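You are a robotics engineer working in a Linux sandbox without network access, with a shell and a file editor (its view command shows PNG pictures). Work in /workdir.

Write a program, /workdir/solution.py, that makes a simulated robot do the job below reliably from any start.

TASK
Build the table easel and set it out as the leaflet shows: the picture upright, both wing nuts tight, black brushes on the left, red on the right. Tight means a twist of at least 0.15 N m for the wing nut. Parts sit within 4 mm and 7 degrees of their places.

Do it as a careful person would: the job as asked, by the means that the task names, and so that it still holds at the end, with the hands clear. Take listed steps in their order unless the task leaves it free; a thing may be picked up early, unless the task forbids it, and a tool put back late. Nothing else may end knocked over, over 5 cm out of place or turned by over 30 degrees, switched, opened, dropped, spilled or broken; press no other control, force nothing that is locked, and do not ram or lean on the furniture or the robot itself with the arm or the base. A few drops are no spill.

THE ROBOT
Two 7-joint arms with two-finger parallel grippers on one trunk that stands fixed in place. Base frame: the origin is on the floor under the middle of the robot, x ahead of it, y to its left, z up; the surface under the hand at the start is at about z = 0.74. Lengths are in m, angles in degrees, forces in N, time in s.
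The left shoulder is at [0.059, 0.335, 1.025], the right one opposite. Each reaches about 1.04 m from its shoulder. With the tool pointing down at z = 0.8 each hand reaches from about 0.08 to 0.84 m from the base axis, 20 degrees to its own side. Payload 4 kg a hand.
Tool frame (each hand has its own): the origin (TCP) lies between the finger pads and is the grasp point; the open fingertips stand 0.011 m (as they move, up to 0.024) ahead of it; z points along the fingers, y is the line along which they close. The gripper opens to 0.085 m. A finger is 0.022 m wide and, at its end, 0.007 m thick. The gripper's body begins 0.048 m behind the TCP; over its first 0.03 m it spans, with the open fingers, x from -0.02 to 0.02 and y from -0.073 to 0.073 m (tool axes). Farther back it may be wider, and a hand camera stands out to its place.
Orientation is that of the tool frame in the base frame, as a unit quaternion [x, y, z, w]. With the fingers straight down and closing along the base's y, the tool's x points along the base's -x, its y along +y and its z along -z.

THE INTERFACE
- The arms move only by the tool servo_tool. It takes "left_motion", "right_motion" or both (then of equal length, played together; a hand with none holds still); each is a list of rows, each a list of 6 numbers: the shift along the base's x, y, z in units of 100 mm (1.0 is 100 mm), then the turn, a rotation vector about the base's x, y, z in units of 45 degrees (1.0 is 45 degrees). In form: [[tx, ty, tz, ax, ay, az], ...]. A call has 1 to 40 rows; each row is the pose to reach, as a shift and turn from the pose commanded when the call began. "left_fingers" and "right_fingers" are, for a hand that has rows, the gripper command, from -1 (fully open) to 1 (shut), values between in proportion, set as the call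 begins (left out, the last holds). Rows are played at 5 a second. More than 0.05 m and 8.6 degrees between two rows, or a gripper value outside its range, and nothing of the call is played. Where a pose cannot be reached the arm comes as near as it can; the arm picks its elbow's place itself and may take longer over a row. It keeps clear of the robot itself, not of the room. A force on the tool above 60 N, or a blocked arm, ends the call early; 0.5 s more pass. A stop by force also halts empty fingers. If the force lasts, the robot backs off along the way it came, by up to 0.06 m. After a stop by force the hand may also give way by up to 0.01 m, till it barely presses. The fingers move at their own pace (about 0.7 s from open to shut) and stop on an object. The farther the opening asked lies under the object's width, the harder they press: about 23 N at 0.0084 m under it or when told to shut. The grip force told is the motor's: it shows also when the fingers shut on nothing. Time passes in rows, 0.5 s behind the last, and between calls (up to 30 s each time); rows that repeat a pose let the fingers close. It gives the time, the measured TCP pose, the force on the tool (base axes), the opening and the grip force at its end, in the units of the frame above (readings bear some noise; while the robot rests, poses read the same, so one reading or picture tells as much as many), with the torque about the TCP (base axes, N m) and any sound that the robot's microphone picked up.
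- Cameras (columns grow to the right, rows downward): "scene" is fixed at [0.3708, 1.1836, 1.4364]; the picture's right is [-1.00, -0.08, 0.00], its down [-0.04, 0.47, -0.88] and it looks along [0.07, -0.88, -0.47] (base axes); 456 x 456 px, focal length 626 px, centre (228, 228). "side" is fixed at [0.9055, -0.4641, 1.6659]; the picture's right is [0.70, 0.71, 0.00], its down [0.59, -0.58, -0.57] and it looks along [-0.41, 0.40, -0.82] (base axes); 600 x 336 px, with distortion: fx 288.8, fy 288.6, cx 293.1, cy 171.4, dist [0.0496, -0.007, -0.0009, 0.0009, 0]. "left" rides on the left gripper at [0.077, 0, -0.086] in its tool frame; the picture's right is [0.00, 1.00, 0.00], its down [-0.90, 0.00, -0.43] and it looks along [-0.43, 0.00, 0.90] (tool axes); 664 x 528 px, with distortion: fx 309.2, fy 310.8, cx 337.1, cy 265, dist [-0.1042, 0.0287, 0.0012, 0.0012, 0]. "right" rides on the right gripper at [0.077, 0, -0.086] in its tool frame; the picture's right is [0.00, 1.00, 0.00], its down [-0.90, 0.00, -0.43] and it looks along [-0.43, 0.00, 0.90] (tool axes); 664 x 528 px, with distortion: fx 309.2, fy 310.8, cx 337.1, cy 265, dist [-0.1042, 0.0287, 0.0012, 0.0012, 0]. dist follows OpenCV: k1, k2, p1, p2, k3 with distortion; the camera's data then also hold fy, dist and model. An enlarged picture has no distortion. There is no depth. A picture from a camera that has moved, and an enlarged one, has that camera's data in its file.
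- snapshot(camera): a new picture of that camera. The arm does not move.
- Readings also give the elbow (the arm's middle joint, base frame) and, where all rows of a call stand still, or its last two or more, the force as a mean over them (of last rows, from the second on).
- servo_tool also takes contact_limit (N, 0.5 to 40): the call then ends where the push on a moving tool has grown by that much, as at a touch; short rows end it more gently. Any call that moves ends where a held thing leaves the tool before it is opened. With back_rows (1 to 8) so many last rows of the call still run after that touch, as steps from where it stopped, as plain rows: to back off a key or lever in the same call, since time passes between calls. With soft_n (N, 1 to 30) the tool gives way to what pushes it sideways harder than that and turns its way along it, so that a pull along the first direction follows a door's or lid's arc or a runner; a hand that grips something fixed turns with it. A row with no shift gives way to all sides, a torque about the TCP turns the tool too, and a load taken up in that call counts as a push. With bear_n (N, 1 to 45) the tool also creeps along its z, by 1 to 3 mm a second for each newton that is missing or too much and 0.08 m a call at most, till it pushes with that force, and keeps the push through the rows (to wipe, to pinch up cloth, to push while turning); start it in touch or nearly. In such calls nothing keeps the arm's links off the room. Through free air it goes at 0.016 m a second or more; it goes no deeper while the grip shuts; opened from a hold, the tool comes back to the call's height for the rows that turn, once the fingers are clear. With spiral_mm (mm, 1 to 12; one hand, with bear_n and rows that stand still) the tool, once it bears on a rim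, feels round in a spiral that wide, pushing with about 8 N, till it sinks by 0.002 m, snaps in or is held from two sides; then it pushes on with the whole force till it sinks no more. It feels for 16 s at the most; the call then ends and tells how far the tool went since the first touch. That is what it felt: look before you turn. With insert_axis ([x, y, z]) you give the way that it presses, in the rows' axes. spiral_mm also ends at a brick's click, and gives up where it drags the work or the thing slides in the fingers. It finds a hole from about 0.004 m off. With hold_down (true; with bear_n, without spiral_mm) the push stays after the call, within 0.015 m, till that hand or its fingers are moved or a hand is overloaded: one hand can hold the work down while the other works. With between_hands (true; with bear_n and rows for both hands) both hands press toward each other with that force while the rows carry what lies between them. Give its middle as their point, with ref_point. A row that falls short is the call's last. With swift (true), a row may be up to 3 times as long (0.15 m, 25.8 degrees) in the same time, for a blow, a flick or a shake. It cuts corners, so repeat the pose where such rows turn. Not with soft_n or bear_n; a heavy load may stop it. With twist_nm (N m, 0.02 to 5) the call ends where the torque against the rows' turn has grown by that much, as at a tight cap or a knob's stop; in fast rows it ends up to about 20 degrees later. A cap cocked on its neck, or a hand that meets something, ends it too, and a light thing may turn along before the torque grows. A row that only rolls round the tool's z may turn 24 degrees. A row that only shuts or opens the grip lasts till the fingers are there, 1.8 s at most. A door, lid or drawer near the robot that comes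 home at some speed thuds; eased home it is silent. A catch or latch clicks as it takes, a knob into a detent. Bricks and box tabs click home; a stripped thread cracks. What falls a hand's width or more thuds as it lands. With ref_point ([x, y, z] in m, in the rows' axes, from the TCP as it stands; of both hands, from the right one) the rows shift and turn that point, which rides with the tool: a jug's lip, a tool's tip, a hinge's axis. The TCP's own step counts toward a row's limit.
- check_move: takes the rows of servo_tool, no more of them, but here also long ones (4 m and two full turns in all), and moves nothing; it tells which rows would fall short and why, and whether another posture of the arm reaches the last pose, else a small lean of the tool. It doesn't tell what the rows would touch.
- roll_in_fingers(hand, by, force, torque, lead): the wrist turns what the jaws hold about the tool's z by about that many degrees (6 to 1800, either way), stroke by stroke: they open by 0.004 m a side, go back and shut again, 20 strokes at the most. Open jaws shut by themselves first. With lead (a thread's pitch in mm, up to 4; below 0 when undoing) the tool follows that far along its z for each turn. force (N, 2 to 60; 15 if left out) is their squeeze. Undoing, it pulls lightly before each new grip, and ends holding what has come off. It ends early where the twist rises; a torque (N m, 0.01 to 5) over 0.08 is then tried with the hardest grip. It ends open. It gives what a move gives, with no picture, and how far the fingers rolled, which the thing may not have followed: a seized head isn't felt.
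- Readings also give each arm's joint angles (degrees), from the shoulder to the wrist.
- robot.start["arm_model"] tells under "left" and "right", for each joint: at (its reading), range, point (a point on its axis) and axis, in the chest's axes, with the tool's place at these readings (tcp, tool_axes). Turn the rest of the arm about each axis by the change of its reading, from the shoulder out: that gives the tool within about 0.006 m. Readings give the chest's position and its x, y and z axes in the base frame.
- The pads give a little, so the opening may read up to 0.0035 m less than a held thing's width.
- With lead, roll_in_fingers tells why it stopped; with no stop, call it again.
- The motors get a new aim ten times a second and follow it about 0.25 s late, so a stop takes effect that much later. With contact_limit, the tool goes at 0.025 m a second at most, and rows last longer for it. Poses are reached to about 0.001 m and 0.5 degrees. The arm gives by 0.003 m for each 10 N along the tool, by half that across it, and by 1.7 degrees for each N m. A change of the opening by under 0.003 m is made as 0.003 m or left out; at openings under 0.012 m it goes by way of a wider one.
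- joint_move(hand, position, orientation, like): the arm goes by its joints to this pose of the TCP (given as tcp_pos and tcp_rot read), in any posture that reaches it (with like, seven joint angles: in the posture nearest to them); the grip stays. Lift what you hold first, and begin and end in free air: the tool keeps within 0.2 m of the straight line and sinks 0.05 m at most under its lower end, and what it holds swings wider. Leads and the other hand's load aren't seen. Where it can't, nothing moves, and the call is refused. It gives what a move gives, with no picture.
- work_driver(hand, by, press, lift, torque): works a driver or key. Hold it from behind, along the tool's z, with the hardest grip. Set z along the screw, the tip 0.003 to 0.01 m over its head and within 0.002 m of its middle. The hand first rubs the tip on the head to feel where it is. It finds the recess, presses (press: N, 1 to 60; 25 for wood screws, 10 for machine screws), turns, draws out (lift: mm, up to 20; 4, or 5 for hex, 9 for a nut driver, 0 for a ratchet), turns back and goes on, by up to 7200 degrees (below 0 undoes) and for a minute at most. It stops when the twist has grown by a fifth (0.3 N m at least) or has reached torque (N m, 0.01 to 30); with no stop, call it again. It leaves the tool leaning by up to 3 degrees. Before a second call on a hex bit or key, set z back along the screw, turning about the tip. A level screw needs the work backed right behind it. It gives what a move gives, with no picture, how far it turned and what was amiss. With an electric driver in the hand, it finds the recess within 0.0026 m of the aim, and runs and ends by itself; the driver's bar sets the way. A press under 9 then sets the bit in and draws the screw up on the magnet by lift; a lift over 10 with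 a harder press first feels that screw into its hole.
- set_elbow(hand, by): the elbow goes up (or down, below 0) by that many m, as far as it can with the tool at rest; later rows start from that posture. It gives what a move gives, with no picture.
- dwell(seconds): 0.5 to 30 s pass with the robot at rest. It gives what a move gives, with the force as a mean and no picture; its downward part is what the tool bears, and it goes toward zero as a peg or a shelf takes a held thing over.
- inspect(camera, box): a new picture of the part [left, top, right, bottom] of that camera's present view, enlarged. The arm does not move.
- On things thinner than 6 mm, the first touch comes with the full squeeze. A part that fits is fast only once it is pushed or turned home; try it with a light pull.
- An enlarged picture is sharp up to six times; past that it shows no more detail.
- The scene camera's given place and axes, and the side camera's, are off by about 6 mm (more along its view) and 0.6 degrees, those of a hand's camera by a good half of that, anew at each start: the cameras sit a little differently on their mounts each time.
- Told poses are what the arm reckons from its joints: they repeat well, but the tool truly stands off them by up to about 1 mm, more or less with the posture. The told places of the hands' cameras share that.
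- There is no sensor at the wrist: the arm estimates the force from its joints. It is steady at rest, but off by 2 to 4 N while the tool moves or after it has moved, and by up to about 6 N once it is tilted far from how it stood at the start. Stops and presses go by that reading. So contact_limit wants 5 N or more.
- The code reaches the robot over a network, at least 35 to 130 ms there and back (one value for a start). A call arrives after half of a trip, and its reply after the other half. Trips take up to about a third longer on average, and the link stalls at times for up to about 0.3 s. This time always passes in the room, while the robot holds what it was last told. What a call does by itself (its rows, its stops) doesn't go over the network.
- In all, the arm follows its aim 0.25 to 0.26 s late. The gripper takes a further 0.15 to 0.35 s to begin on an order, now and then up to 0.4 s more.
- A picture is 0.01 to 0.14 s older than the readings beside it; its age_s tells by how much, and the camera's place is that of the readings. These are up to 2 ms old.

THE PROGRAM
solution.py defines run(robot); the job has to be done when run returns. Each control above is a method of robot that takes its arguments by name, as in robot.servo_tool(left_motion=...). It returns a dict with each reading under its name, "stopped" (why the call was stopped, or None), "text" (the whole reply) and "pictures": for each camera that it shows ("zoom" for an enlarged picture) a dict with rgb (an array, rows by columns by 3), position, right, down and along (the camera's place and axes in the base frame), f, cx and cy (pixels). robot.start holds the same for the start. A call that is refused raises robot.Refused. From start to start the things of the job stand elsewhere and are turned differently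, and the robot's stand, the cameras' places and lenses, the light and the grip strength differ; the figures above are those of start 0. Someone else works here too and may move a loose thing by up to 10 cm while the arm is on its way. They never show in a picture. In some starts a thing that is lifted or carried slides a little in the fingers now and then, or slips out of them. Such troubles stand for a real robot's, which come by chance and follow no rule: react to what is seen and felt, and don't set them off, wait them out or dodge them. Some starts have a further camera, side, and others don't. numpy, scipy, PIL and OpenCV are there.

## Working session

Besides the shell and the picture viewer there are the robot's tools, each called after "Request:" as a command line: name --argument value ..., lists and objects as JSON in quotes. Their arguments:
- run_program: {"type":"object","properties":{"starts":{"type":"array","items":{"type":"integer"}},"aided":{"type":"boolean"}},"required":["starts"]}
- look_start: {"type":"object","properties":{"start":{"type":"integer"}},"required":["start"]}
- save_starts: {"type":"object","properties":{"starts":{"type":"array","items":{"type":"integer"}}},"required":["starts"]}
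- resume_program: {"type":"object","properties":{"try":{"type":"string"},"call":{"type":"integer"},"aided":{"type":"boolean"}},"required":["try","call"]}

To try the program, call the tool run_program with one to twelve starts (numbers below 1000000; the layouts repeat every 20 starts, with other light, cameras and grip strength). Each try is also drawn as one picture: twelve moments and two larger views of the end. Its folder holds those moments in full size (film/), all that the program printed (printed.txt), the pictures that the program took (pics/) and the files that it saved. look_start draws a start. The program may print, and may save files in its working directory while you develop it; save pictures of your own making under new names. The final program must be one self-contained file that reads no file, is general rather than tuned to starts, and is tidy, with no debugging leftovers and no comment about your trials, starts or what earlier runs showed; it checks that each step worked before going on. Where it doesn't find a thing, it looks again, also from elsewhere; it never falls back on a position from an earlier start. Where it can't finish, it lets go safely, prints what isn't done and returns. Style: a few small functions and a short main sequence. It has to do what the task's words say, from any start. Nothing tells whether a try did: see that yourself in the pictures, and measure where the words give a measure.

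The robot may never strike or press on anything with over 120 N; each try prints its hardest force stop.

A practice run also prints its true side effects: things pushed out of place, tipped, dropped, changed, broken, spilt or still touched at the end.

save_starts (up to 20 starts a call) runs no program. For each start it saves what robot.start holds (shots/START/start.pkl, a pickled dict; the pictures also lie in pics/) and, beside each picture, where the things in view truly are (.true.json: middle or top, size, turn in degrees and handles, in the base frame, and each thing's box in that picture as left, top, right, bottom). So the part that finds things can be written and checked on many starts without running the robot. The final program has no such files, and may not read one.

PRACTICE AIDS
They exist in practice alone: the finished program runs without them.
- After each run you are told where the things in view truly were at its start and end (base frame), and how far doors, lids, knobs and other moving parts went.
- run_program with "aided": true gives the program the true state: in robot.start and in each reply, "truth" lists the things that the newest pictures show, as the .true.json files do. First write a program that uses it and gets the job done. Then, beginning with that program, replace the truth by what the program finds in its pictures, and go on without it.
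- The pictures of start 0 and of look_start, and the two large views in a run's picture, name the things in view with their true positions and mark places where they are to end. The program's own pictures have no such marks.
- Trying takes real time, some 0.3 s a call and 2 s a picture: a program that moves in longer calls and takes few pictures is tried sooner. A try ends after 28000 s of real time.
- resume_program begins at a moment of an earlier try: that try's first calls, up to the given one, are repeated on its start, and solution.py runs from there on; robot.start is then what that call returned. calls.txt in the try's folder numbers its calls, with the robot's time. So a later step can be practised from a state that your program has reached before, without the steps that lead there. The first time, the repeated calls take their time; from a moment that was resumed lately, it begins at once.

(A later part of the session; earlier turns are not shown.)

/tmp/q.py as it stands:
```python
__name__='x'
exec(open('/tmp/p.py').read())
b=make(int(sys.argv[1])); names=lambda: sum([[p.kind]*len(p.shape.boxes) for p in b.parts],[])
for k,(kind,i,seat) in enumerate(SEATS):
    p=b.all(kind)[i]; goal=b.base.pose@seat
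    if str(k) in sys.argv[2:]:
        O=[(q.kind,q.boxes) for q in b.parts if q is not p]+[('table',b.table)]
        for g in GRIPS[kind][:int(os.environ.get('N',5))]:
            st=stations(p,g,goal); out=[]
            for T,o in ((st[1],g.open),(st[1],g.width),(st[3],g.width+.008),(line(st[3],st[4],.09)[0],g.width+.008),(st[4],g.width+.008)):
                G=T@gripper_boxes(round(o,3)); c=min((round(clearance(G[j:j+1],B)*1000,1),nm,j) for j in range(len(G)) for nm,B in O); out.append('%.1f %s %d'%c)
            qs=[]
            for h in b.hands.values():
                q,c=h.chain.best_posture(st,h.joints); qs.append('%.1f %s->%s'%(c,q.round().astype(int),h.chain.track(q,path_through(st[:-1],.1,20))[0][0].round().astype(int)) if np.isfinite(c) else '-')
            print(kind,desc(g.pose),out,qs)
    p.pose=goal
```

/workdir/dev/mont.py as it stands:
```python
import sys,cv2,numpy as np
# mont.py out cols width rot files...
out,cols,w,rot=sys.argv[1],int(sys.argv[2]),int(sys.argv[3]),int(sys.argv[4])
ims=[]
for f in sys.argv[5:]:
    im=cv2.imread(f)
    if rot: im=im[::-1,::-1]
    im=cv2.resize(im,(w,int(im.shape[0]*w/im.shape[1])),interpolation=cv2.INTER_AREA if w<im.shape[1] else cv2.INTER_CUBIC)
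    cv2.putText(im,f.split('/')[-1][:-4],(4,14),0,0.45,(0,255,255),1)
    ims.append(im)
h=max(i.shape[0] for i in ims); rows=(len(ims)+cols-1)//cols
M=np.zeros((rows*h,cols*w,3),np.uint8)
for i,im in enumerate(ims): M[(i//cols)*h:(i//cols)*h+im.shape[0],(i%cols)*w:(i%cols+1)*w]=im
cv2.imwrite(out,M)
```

```bash
cd /workdir; python3 dev/mont.py /tmp/a.png 3 600 0 shots/0/pics/000_side.png shots/12/pics/000_side.png shots/8/pics/000_side.png shots/12/pics/000_scene.png shots/8/pics/000_scene.png shots/2/pics/000_scene.png; N=10 python3 /tmp/q.py 0 4 | tail -5
```

```text
ledge t38>90 c-90 ['-1.5 clamp bar 6', '1.5 wood tray 0', '30.0 base 0', '12.0 upright 0', '12.0 upright 0'] ['-', '1.2 [-38  56  -4  72 -29  76 -43]->[ -5  51  -8  81 -38  62 -76]']
ledge t48>90 c-90 ['-1.5 clamp bar 6', '1.5 wood tray 0', '29.2 upright 0', '12.0 upright 0', '1.6 picture 12'] ['-', '1.6 [-41  64  -4  64 -33  86 -40]->[-10  54 -10  84 -46  62 -66]']
ledge t58>90 c-90 ['-14.4 table 12', '-14.4 table 12', '27.6 upright 0', '12.0 upright 0', '2.1 picture 15'] ['-', '2.4 [-45  72  -6  55 -35  95 -40]->[-16  58 -14  86 -53  64 -57]']
ledge t55>90 c90 ['-1.5 clamp bar 1', '1.5 wood tray 0', '28.1 upright 5', '12.0 upright 5', '12.0 upright 5'] ['-', '1.7 [-46  70 -10  58 -31  91 139]->[-17  57 -17  85 -48  61 118]']
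ledge t62>90 c90 ['-1.5 clamp bar 1', '1.5 wood tray 0', '26.8 upright 5', '12.0 upright 5', '9.5 picture 11'] ['-', '2.6 [-49  77 -15  51 -30  97 137]->[-23  62 -23  86 -48  60 122]']
```

View /tmp/a.png

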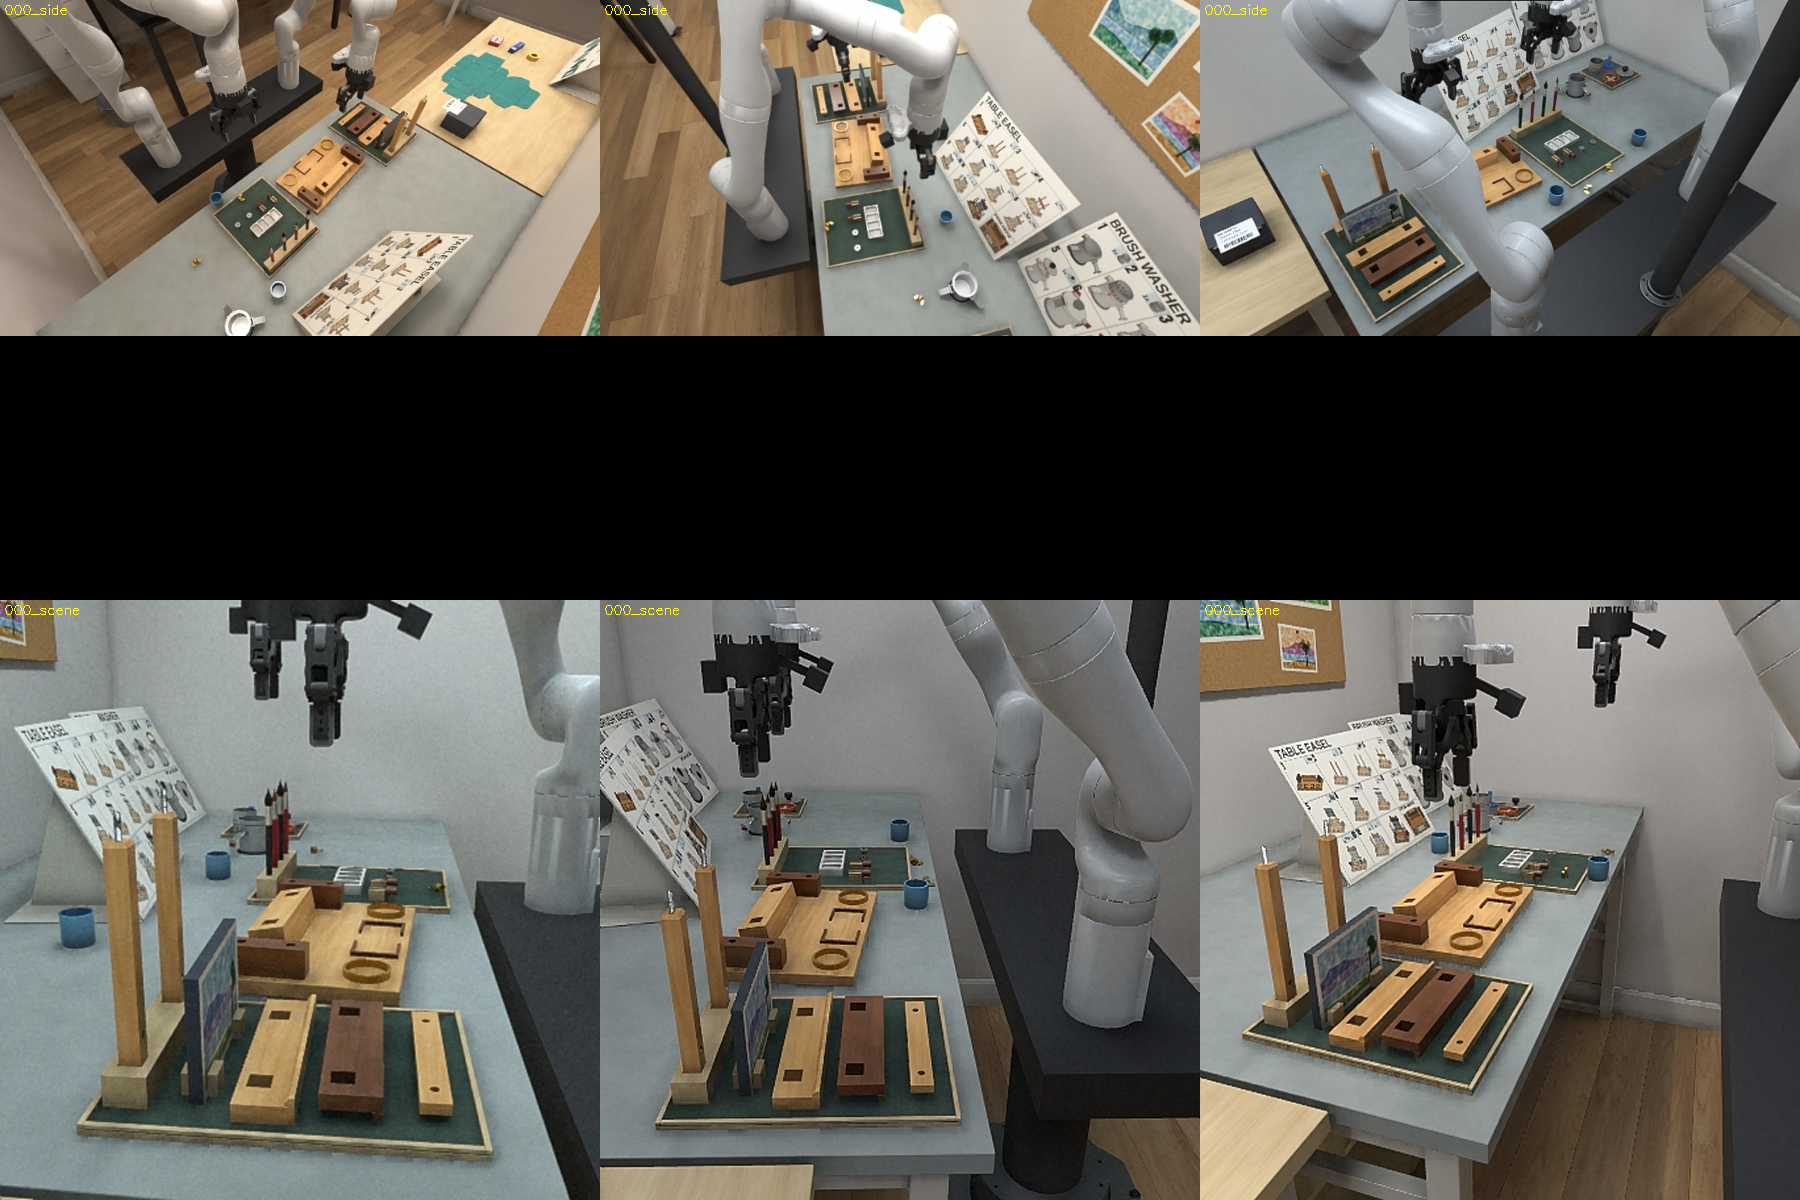

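```bash
cd /workdir; ls -la . dev; wc -l dev/*.py
```

```text
.:
total 80
drwxr-xr-x  7 agent agent  4096 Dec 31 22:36 .
drwxr-xr-x 22 root  root   4096 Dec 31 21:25 ..
drwxr-xr-x  2 agent agent  4096 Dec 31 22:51 dev
drwxr-xr-x  2 agent agent  4096 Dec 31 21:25 pics
drwxr-xr-x 10 agent agent  4096 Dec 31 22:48 runs
drwxr-xr-x 22 agent agent  4096 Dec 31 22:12 shots
-rw-r--r--  1 agent agent 47534 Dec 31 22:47 solution.py
drwxr-xr-x  3 agent agent  4096 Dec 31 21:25 start0

dev:
total 88280
drwxr-xr-x 2 agent agent     4096 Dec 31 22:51 .
drwxr-xr-x 7 agent agent     4096 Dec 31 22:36 ..
-rw-r--r-- 1 agent agent     8375 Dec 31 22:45 a_geometry.py
-rw-r--r-- 1 agent agent     9075 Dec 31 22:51 b_view.py
-rwxr-xr-x 1 agent agent      301 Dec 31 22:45 build.sh
-rw-r--r-- 1 agent agent     4509 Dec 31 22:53 c_kin.py
-rw-r--r-- 1 agent agent     6922 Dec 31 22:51 d_parts.py
-rw-r--r-- 1 agent agent     3140 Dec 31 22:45 devtail.py
-rw-r--r-- 1 agent agent     1751 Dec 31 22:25 dim_base.py
-rw-r--r-- 1 agent agent     2386 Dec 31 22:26 dim_left.py
-rw-r--r-- 1 agent agent     2839 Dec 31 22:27 dim_right.py
-rw-r--r-- 1 agent agent    10318 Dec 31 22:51 e_hand.py
-rw-r--r-- 1 agent agent     6313 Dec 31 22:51 f_survey.py
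-rw-r--r-- 1 agent agent     5918 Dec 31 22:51 g_grips.py
-rw-r--r-- 1 agent agent 24233120 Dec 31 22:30 grip.pkl
-rw-r--r-- 1 agent agent      910 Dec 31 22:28 kin.py
-rw-r--r-- 1 agent agent     2527 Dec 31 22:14 lib0.py
-rw-r--r-- 1 agent agent      358 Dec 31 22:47 main.py
-rw-r--r-- 1 agent agent      649 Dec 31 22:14 mont.py
-rw-r--r-- 1 agent agent      293 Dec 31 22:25 mounts0.pkl
-rw-r--r-- 1 agent agent 66034048 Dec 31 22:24 survey0.pkl
-rw-r--r-- 1 agent agent     6303 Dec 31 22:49 tools.py
  212 dev/a_geometry.py
  156 dev/b_view.py
   76 dev/c_kin.py
  145 dev/d_parts.py
   65 dev/devtail.py
   26 dev/dim_base.py
   33 dev/dim_left.py
   31 dev/dim_right.py
  211 dev/e_hand.py
  122 dev/f_survey.py
  101 dev/g_grips.py
   16 dev/kin.py
   49 dev/lib0.py
    6 dev/main.py
   14 dev/mont.py
  107 dev/tools.py
 1370 total
```

```bash
cd /workdir; cat dev/a_geometry.py dev/b_view.py
```

```text
import functools
import itertools

import cv2
import numpy as np
from scipy.spatial.transform import Rotation

# ----------------------------------------------------------------------------------------------
# Poses: 4 x 4 matrices. Lengths in m, angles in degrees.
# ----------------------------------------------------------------------------------------------
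MM = 0.001
X, Y, Z = np.eye(3)
NO_BOXES = np.zeros((0, 4, 4))      # a box is the matrix that maps the cube from -1 to 1 onto it


def shift(x=0.0, y=0.0, z=0.0):
    pose = np.eye(4)
    pose[:3, 3] = x, y, z
    return pose


def turn(vector):
    pose = np.eye(4)
    pose[:3, :3] = cv2.Rodrigues(np.radians(np.asarray(vector, float)))[0]
    return pose


def rx(angle):
    return turn(X * angle)


def ry(angle):
    return turn(Y * angle)


def rz(angle):
    return turn(Z * angle)


def inv(pose):
    out = np.eye(4)
    out[:3, :3] = pose[:3, :3].T
    out[:3, 3] = -pose[:3, :3].T @ pose[:3, 3]
    return out


def nudge(six):
    """A small pose from three shifts in mm and three turns in degrees."""
    pose = turn(six[3:])
    pose[:3, 3] = np.asarray(six[:3]) * MM
    return pose


def place_of(pose):
    return pose[:3, 3].copy()


def turn_of(pose):
    return Rotation.from_matrix(pose[:3, :3]).as_rotvec(degrees=True)


def yaw_of(pose):
    return np.degrees(np.arctan2(pose[1, 0] - pose[0, 1], pose[0, 0] + pose[1, 1]))


def apart(a, b):
    """Distance and angle between two poses."""
    return np.linalg.norm(a[:3, 3] - b[:3, 3]), np.linalg.norm(turn_of(inv(a) @ b))


def moved(pose, by):
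    """The pose shifted along the base frame's axes."""
    return shift(*by) @ pose


def line(a, b, step, angle=8.0):
    """Poses on the straight way from a to b, b included, no farther apart than a step and an angle."""
    distance, twist = apart(a, b)
    count = int(max(1, np.ceil(distance / step - 1e-6), np.ceil(twist / angle - 1e-6)))
    way, axis = place_of(b) - place_of(a), turn_of(inv(a) @ b)
    return [moved(a, way * part) @ turn(axis * part) for part in np.arange(1, count + 1) / count]


def path_through(poses, step, angle=8.0):
    return [poses[0]] + [pose for a, b in zip(poses, poses[1:]) for pose in line(a, b, step, angle)]


def pointing(yaw, tilt):
    """The tool pointing down, its camera toward the robot, then leant to the camera's side and turned."""
    return rz(yaw) @ ry(180 - tilt)


def carry(pose, points):
    return np.asarray(points) @ pose[:3, :3].T + pose[:3, 3]


def unit(vectors):
    vectors = np.asarray(vectors, float)
    return vectors / np.maximum(np.linalg.norm(vectors, axis=-1, keepdims=True), 1e-12)


def wrap(angle):
    return (angle + 180.0) % 360.0 - 180.0


class Shape:
    """A part as the cameras and the planner know it, given in mm: sharp edges, rods and solid boxes."""

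    def __init__(self, pitch=4.0):
        self.pitch = pitch
        self.edges = np.zeros((0, 4, 3))    # point, tangent, and the normals of the two faces that meet there
        self.rods = []
        self.boxes = NO_BOXES

    def edge(self, a, b, face, other=None, frame=np.eye(4), count=None):
        a, b = np.array(a, float), np.array(b, float)
        count = count or int(np.clip(np.linalg.norm(b - a) / self.pitch, 3, 24))
        points = (a + np.outer((np.arange(count) + 1) / (count + 1), b - a)) * MM
        return self._add(points, unit(b - a), face, face if other is None else other, frame)

    def outline(self, corners, face=Z, frame=np.eye(4), count=None):
        for a, b in zip(corners, list(corners[1:]) + [corners[0]]):
            self.edge(a, b, face, frame=frame, count=count)
        return self

    def square(self, x, y, z, side, frame=np.eye(4)):
        h = side / 2
        corners = [(x - h, y - h, z), (x + h, y - h, z), (x + h, y + h, z), (x - h, y + h, z)]
        return self.outline(corners, frame=frame, count=7)

    def ring(self, x, y, z, radius, face=Z, frame=np.eye(4), count=20, wall=False):
        angle = (np.arange(count) + 0.5) * 2 * np.pi / count
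        out = np.c_[np.cos(angle), np.sin(angle), 0 * angle]
        return self._add((out * radius + (x, y, z)) * MM, np.cross(Z, out), face, out if wall else face, frame)

    def rod(self, a, b, radius, end_radius=None, count=10):
        steps = (np.arange(count) + 0.5) / count
        a, b = np.array(a, float), np.array(b, float)
        radii = radius + steps * ((end_radius or radius) - radius)
        self.rods.append(((a + np.outer(steps, b - a)) * MM, unit(b - a), radii * MM))
        return self

    def solid(self, low, high, frame=np.eye(4)):
        low, high = np.array(low, float) * MM, np.array(high, float) * MM
        self.boxes = np.concatenate([self.boxes, [frame @ shift(*(low + high) / 2) @ np.diag([*(high - low) / 2, 1])]])
        return self

    def block(self, low, high, frame=np.eye(4), foot=False):
        """A solid box with its edges; those of its underside only with foot."""
        ends = np.array([low, high], float)
        for along in range(3):
            i, j = (along + 1) % 3, (along + 2) % 3
            for side_i, side_j in ((0, 0), (0, 1), (1, 0), (1, 1)):
                a = ends[0].copy()
                a[i], a[j] = ends[side_i, i], ends[side_j, j]
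                b = a.copy()
                b[along] = ends[1, along]
                if foot or b[2] > ends[0, 2]:
                    faces = np.eye(3)[i] * (2 * side_i - 1), np.eye(3)[j] * (2 * side_j - 1)
                    self.edge(a, b, *faces, frame=frame)
        return self.solid(low, high, frame)

    def _add(self, points, tangent, face, other, frame):
        rows = np.stack([np.broadcast_to(v, points.shape) for v in (points, tangent, face, other)], 1)
        rows = rows @ frame[:3, :3].T
        rows[:, 0] += frame[:3, 3]
        self.edges = np.concatenate([self.edges, rows])
        return self

    def contour(self, eye):
        """Points and tangents of the edges and rod outlines, and which of them face an eye at that place."""
        points, tangents = [self.edges[:, 0]], [self.edges[:, 1]]
        sight = unit(eye - points[0])
        facing = [np.einsum('ij,ikj->ik', sight, self.edges[:, 2:]).max(axis=1, initial=-1) > 0.08]
        for middles, axis, radii in self.rods:
            sight = eye - middles
            sight -= np.outer(sight @ axis, axis)
            sine = np.minimum(radii / np.maximum(np.linalg.norm(sight, axis=1), 1e-9), 1)[:, None]
            for side in (-1, 1):
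                out = unit(sight) * sine + side * np.cross(axis, unit(sight)) * np.sqrt(1 - sine ** 2)
                points.append(middles + out * radii[:, None])
                tangents.append(np.broadcast_to(axis, middles.shape))
                facing.append(sine[:, 0] < 0.5)
        return np.concatenate(points), np.concatenate(tangents), np.concatenate(facing)


def corners_of(boxes):
    cube = np.array([(x, y, z, 1) for x in (-1, 1) for y in (-1, 1) for z in (-1, 1)])
    return np.einsum('mij,nj->mni', boxes[:, :3], cube).reshape(-1, 3)


def hidden(eye, points, boxes):
    """Which of the points lie behind one of the boxes, seen from the eye."""
    local = np.linalg.inv(boxes)
    start = (local[:, :3, :3] @ eye + local[:, :3, 3])[:, :, None]
    way = local[:, :3, :3] @ (points - eye).T
    way[np.abs(way) < 1e-9] = 1e-9
    half = 1 - 0.3 * MM / np.linalg.norm(boxes[:, :3, :3], axis=1)[:, :, None]
    middle, width = -start / way, half / np.abs(way)
    enter, leave = (middle - width).max(axis=1), (middle + width).min(axis=1)
    return ((enter < leave) & (enter > 0) & (enter < 0.995)).any(axis=0)


def clearance(some, others, enough=0.03):
    """The least gap between two sets of boxes, below 0 where they overlap, and no more than enough."""
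    reach = [np.abs(boxes[:, :3, :3]).sum(axis=2) for boxes in (some, others)]
    between = others[None, :, :3, 3] - some[:, None, :3, 3]
    i, j = np.nonzero((np.abs(between) < reach[0][:, None] + reach[1][None] + enough).all(axis=2))
    a, b = some[i, :3, :3].transpose(0, 2, 1), others[j, :3, :3].transpose(0, 2, 1)
    axes = unit(np.concatenate([a, b, np.cross(a[:, :, None], b[:, None]).reshape(-1, 9, 3) + 1e-11], axis=1))
    widths = np.abs(axes @ np.concatenate([a, b], axis=1).transpose(0, 2, 1)).sum(axis=2)
    return (np.abs(np.einsum('nkj,nj->nk', axes, between[i, j])) - widths).max(axis=1).min(initial=enough)
# ----------------------------------------------------------------------------------------------
# Pictures, and fitting shapes to the edges in them
# ----------------------------------------------------------------------------------------------
class View:
    """A picture with its lens. mount holds the correction of its camera's told pose."""

    def __init__(self, picture, mount, screens=NO_BOXES):
        self.rgb = np.asarray(picture['rgb'])
        self.size = self.rgb.shape[1::-1]
        self.focal = np.array([picture['f'], picture.get('fy', picture['f'])])
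        self.centre = np.array([picture['cx'], picture['cy']]) - 0.5
        self.dist = np.array(picture.get('dist', np.zeros(5)), float)
        self.told = shift(*picture['position'])
        axes = np.array([picture[key] for key in ('right', 'down', 'along')], float).T
        self.told[:3, :3] = Rotation.from_matrix(axes).as_matrix()
        self.mount = mount
        self.screens = screens
        self.tone = cv2.GaussianBlur(np.log(self.rgb.astype(np.float32) + 25), (0, 0), 0.8)

    @property
    def pose(self):
        return self.told @ nudge(self.mount)

    def project(self, points):
        """Pixels of points of the base frame; far outside the picture for those behind the camera."""
        local = carry(inv(self.pose), points)
        depth = np.maximum(local[..., 2], 1e-3)
        x, y = np.clip(local[..., 0] / depth, -2, 2), np.clip(local[..., 1] / depth, -2, 2)
        k1, k2, p1, p2, k3 = self.dist
        r2 = x * x + y * y
        gain = 1 + r2 * (k1 + r2 * (k2 + r2 * k3))
        bent = (x * gain + 2 * p1 * x * y + p2 * (r2 + 2 * x * x), y * gain + p1 * (r2 + 2 * y * y) + 2 * p2 * x * y)
        return np.stack(bent, -1) * self.focal + self.centre

    def rays(self, pixels):
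        lens = np.array([[self.focal[0], 0, self.centre[0]], [0, self.focal[1], self.centre[1]], [0, 0, 1]])
        flat = cv2.undistortPoints(np.array(pixels, float).reshape(-1, 1, 2), lens, self.dist)[:, 0]
        return unit(np.c_[flat, np.ones(len(flat))] @ self.pose[:3, :3].T)

    def inside(self, pixels, border=3):
        return np.all((pixels >= border) & (pixels < np.array(self.size) - 1 - border), axis=-1)

    def sample(self, image, pixels):
        """The image's values at an array of pixels of two or three dimensions."""
        grid = np.asarray(pixels, np.float32)
        grid = grid[None] if grid.ndim == 2 else grid
        values = cv2.remap(image, grid[..., 0], grid[..., 1], cv2.INTER_LINEAR, borderMode=cv2.BORDER_REPLICATE)
        return values[0] if np.ndim(pixels) == 2 else values

    def contour(self, shape, pose, screens=NO_BOXES):
        """The shape's edge points that this view shows: points and tangents in the shape's frame."""
        eye = place_of(self.pose)
        points, tangents, facing = shape.contour(carry(inv(pose), eye))
        world = carry(pose, points)
        index = np.flatnonzero(facing & self.inside(self.project(world)))
        index = index[~hidden(eye, world[index], np.concatenate([pose @ shape.boxes, self.screens, screens]))]
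        return points[index], tangents[index]

    def trace(self, pose, points, tangents):
        """Pixels of edge points, the edges' normals in the picture, and the pixels that a mm makes there."""
        pixels = self.project(carry(pose, points))
        along = unit(self.project(carry(pose, points + 0.2 * MM * tangents)) - pixels)
        scale = self.focal[0] * MM / np.linalg.norm(carry(pose, points) - place_of(self.pose), axis=-1)
        return pixels, along[..., ::-1] * (1, -1), scale

    def find_edges(self, pixels, normals, reach):
        """Looks along each normal for the edge that is strongest and near: its offset in pixels and its strength."""
        span = int(np.ceil(np.max(reach, initial=2))) + 2
        steps = np.arange(-span, span + 0.1, 0.5)
        line = pixels[:, None] + steps[None, :, None] * normals[:, None]
        along = (normals[:, ::-1] * (1, -1))[:, None]
        profile = sum(self.sample(self.tone, line + k * along) for k in (-1.5, 0, 1.5)) / 3
        slope = np.linalg.norm(profile[:, 4:] - profile[:, :-4], axis=2)
        steps = steps[3:-3]
        left, middle, right = slope[:, :-2], slope[:, 1:-1], slope[:, 2:]
        peak = (middle >= left) & (middle > right) & (np.abs(steps) <= reach[:, None])
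        merit = peak * np.minimum(middle, 0.35) * np.exp(-0.5 * (steps / (0.7 * reach[:, None])) ** 2)
        best = np.arange(len(pixels)), merit.argmax(axis=1)
        bend = np.minimum(left[best] - 2 * middle[best] + right[best], -1e-6)
        offset = steps[best[1]] + np.clip(0.25 * (left[best] - right[best]) / bend, -0.5, 0.5)
        return offset, middle[best] * peak[best]

    def contrast(self, shape, pose, changes, blur, screens=NO_BOXES):
        """How well the picture's edges, give or take blur mm, suit the shape at each pose @ change."""
        points, tangents = self.contour(shape, pose, screens)
        if len(points) < 8:
            return np.zeros(len(changes))
        pick = np.unique(np.linspace(0, len(points) - 1, 160).astype(int))
        ends = np.stack([points[pick], points[pick] + MM * tangents[pick]])
        gap = max(1.0, blur * np.median(self.trace(pose, points, tangents)[2]))
        scores = []
        for some in np.array_split(pose @ changes, len(changes) // 2000 + 1):
            pixels, ahead = self.project(np.einsum('mij,enj->emni', some[:, :3, :3], ends) + some[:, None, :3, 3])
            across = unit(ahead - pixels)[..., ::-1] * (gap, -gap)
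            step = np.linalg.norm(self.sample(self.tone, pixels + across) - self.sample(self.tone, pixels - across), axis=2)
            scores.append((np.minimum(step, 0.45) * self.inside(pixels)).mean(axis=1))
        return np.concatenate(scores) / 0.45


def grid(*ranges):
    """Small poses: every mix of the six ranges (half width, step), as for nudge; None leaves one out."""
    axes = [np.arange(-r[0], r[0] + 1e-6, r[1]) if r else [0.0] for r in ranges + (None,) * (6 - len(ranges))]
    mixes = np.stack(np.meshgrid(*axes), -1).reshape(-1, 6)
    poses = np.tile(np.eye(4), (len(mixes), 1, 1))
    poses[:, :3, :3] = Rotation.from_rotvec(mixes[:, 3:], degrees=True).as_matrix()
    poses[:, :3, 3] = mixes[:, :3] * MM
    return poses


def search(views, shape, pose, changes, blur, screens=NO_BOXES):
    """The pose @ change that suits the views best, and its score from 0 to 1."""
    scores = np.mean([view.contrast(shape, pose, changes, blur, screens) for view in views], axis=0)
    return pose @ changes[scores.argmax()], scores.max()




def edge_errors(view, shape, pose, reach, screens):
    """How far the picture's edges lie off the shape's, in mm, and how that changes with its pose and the camera's."""
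    points, tangents = view.contour(shape, pose, screens)
    if len(points) == 0:
        return np.zeros(0), np.zeros((0, 12)), np.zeros(0), np.zeros(0, bool)
    pixels, normals, scale = view.trace(pose, points, tangents)
    offset, strength = view.find_edges(pixels, normals, np.maximum(reach * scale, 2))
    steps = [nudge(step) for step in 0.01 * np.eye(6)]
    poses = [pose @ step for step in steps] + [view.pose @ inv(step) @ inv(view.pose) @ pose for step in steps]
    slopes = np.stack([((view.project(carry(other, points)) - pixels) * normals).sum(axis=1) for other in poses], 1)
    return offset / scale, 100 * slopes / scale[:, None], np.hypot(0.12, 0.3 / scale), strength > 0.05


def refine(views, shape, pose, spread, reaches=(3, 2, 1, 0.7), screens=NO_BOXES, fingers=None):
    """Fits the pose to the views' edges; spread is how far off it may be, in mm and degrees, as for nudge.

    Given the shape of the fingers in the views, it fits the mount that they share too. Gives the pose and
    the share of the shape's edges that the views bear out."""
    spread = np.maximum(np.r_[spread, np.repeat((3, 0.5), 3) * bool(fingers)], 1e-3)
    total, support = np.zeros(12), 0.0
    for reach in reaches:
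        found = [edge_errors(view, shape, pose @ nudge(total[:6]), reach, screens) for view in views]
        for view in views if fingers else ():
            found.append(edge_errors(view, fingers, view.told @ inv(CAMERA), reach, NO_BOXES))
            found[-1][1][:, :6] = 0
        errors, slopes, noise, seen = map(np.concatenate, zip(*found))
        if len(errors) < 6:
            return pose, 0.0
        trust = seen / noise ** 2 * min(1, 60 * len(views) / len(errors))
        step = np.zeros(12)
        for width in [0.7] * 3 + [0.3] * 5:
            weights = trust / (1 + ((errors - slopes @ step) / np.maximum(width * reach, 1.5 * noise)) ** 2) ** 2
            step = np.linalg.solve(slopes.T @ (slopes * weights[:, None]) + np.diag(spread ** -2),
                                   slopes.T @ (weights * errors) - total / spread ** 2)
        total += step
        if fingers:
            views[0].mount += step[6:]
        support = np.mean(seen & (np.abs(errors - slopes @ step) < 0.25 + 1.5 * noise))
    return pose @ nudge(total[:6]), support
```

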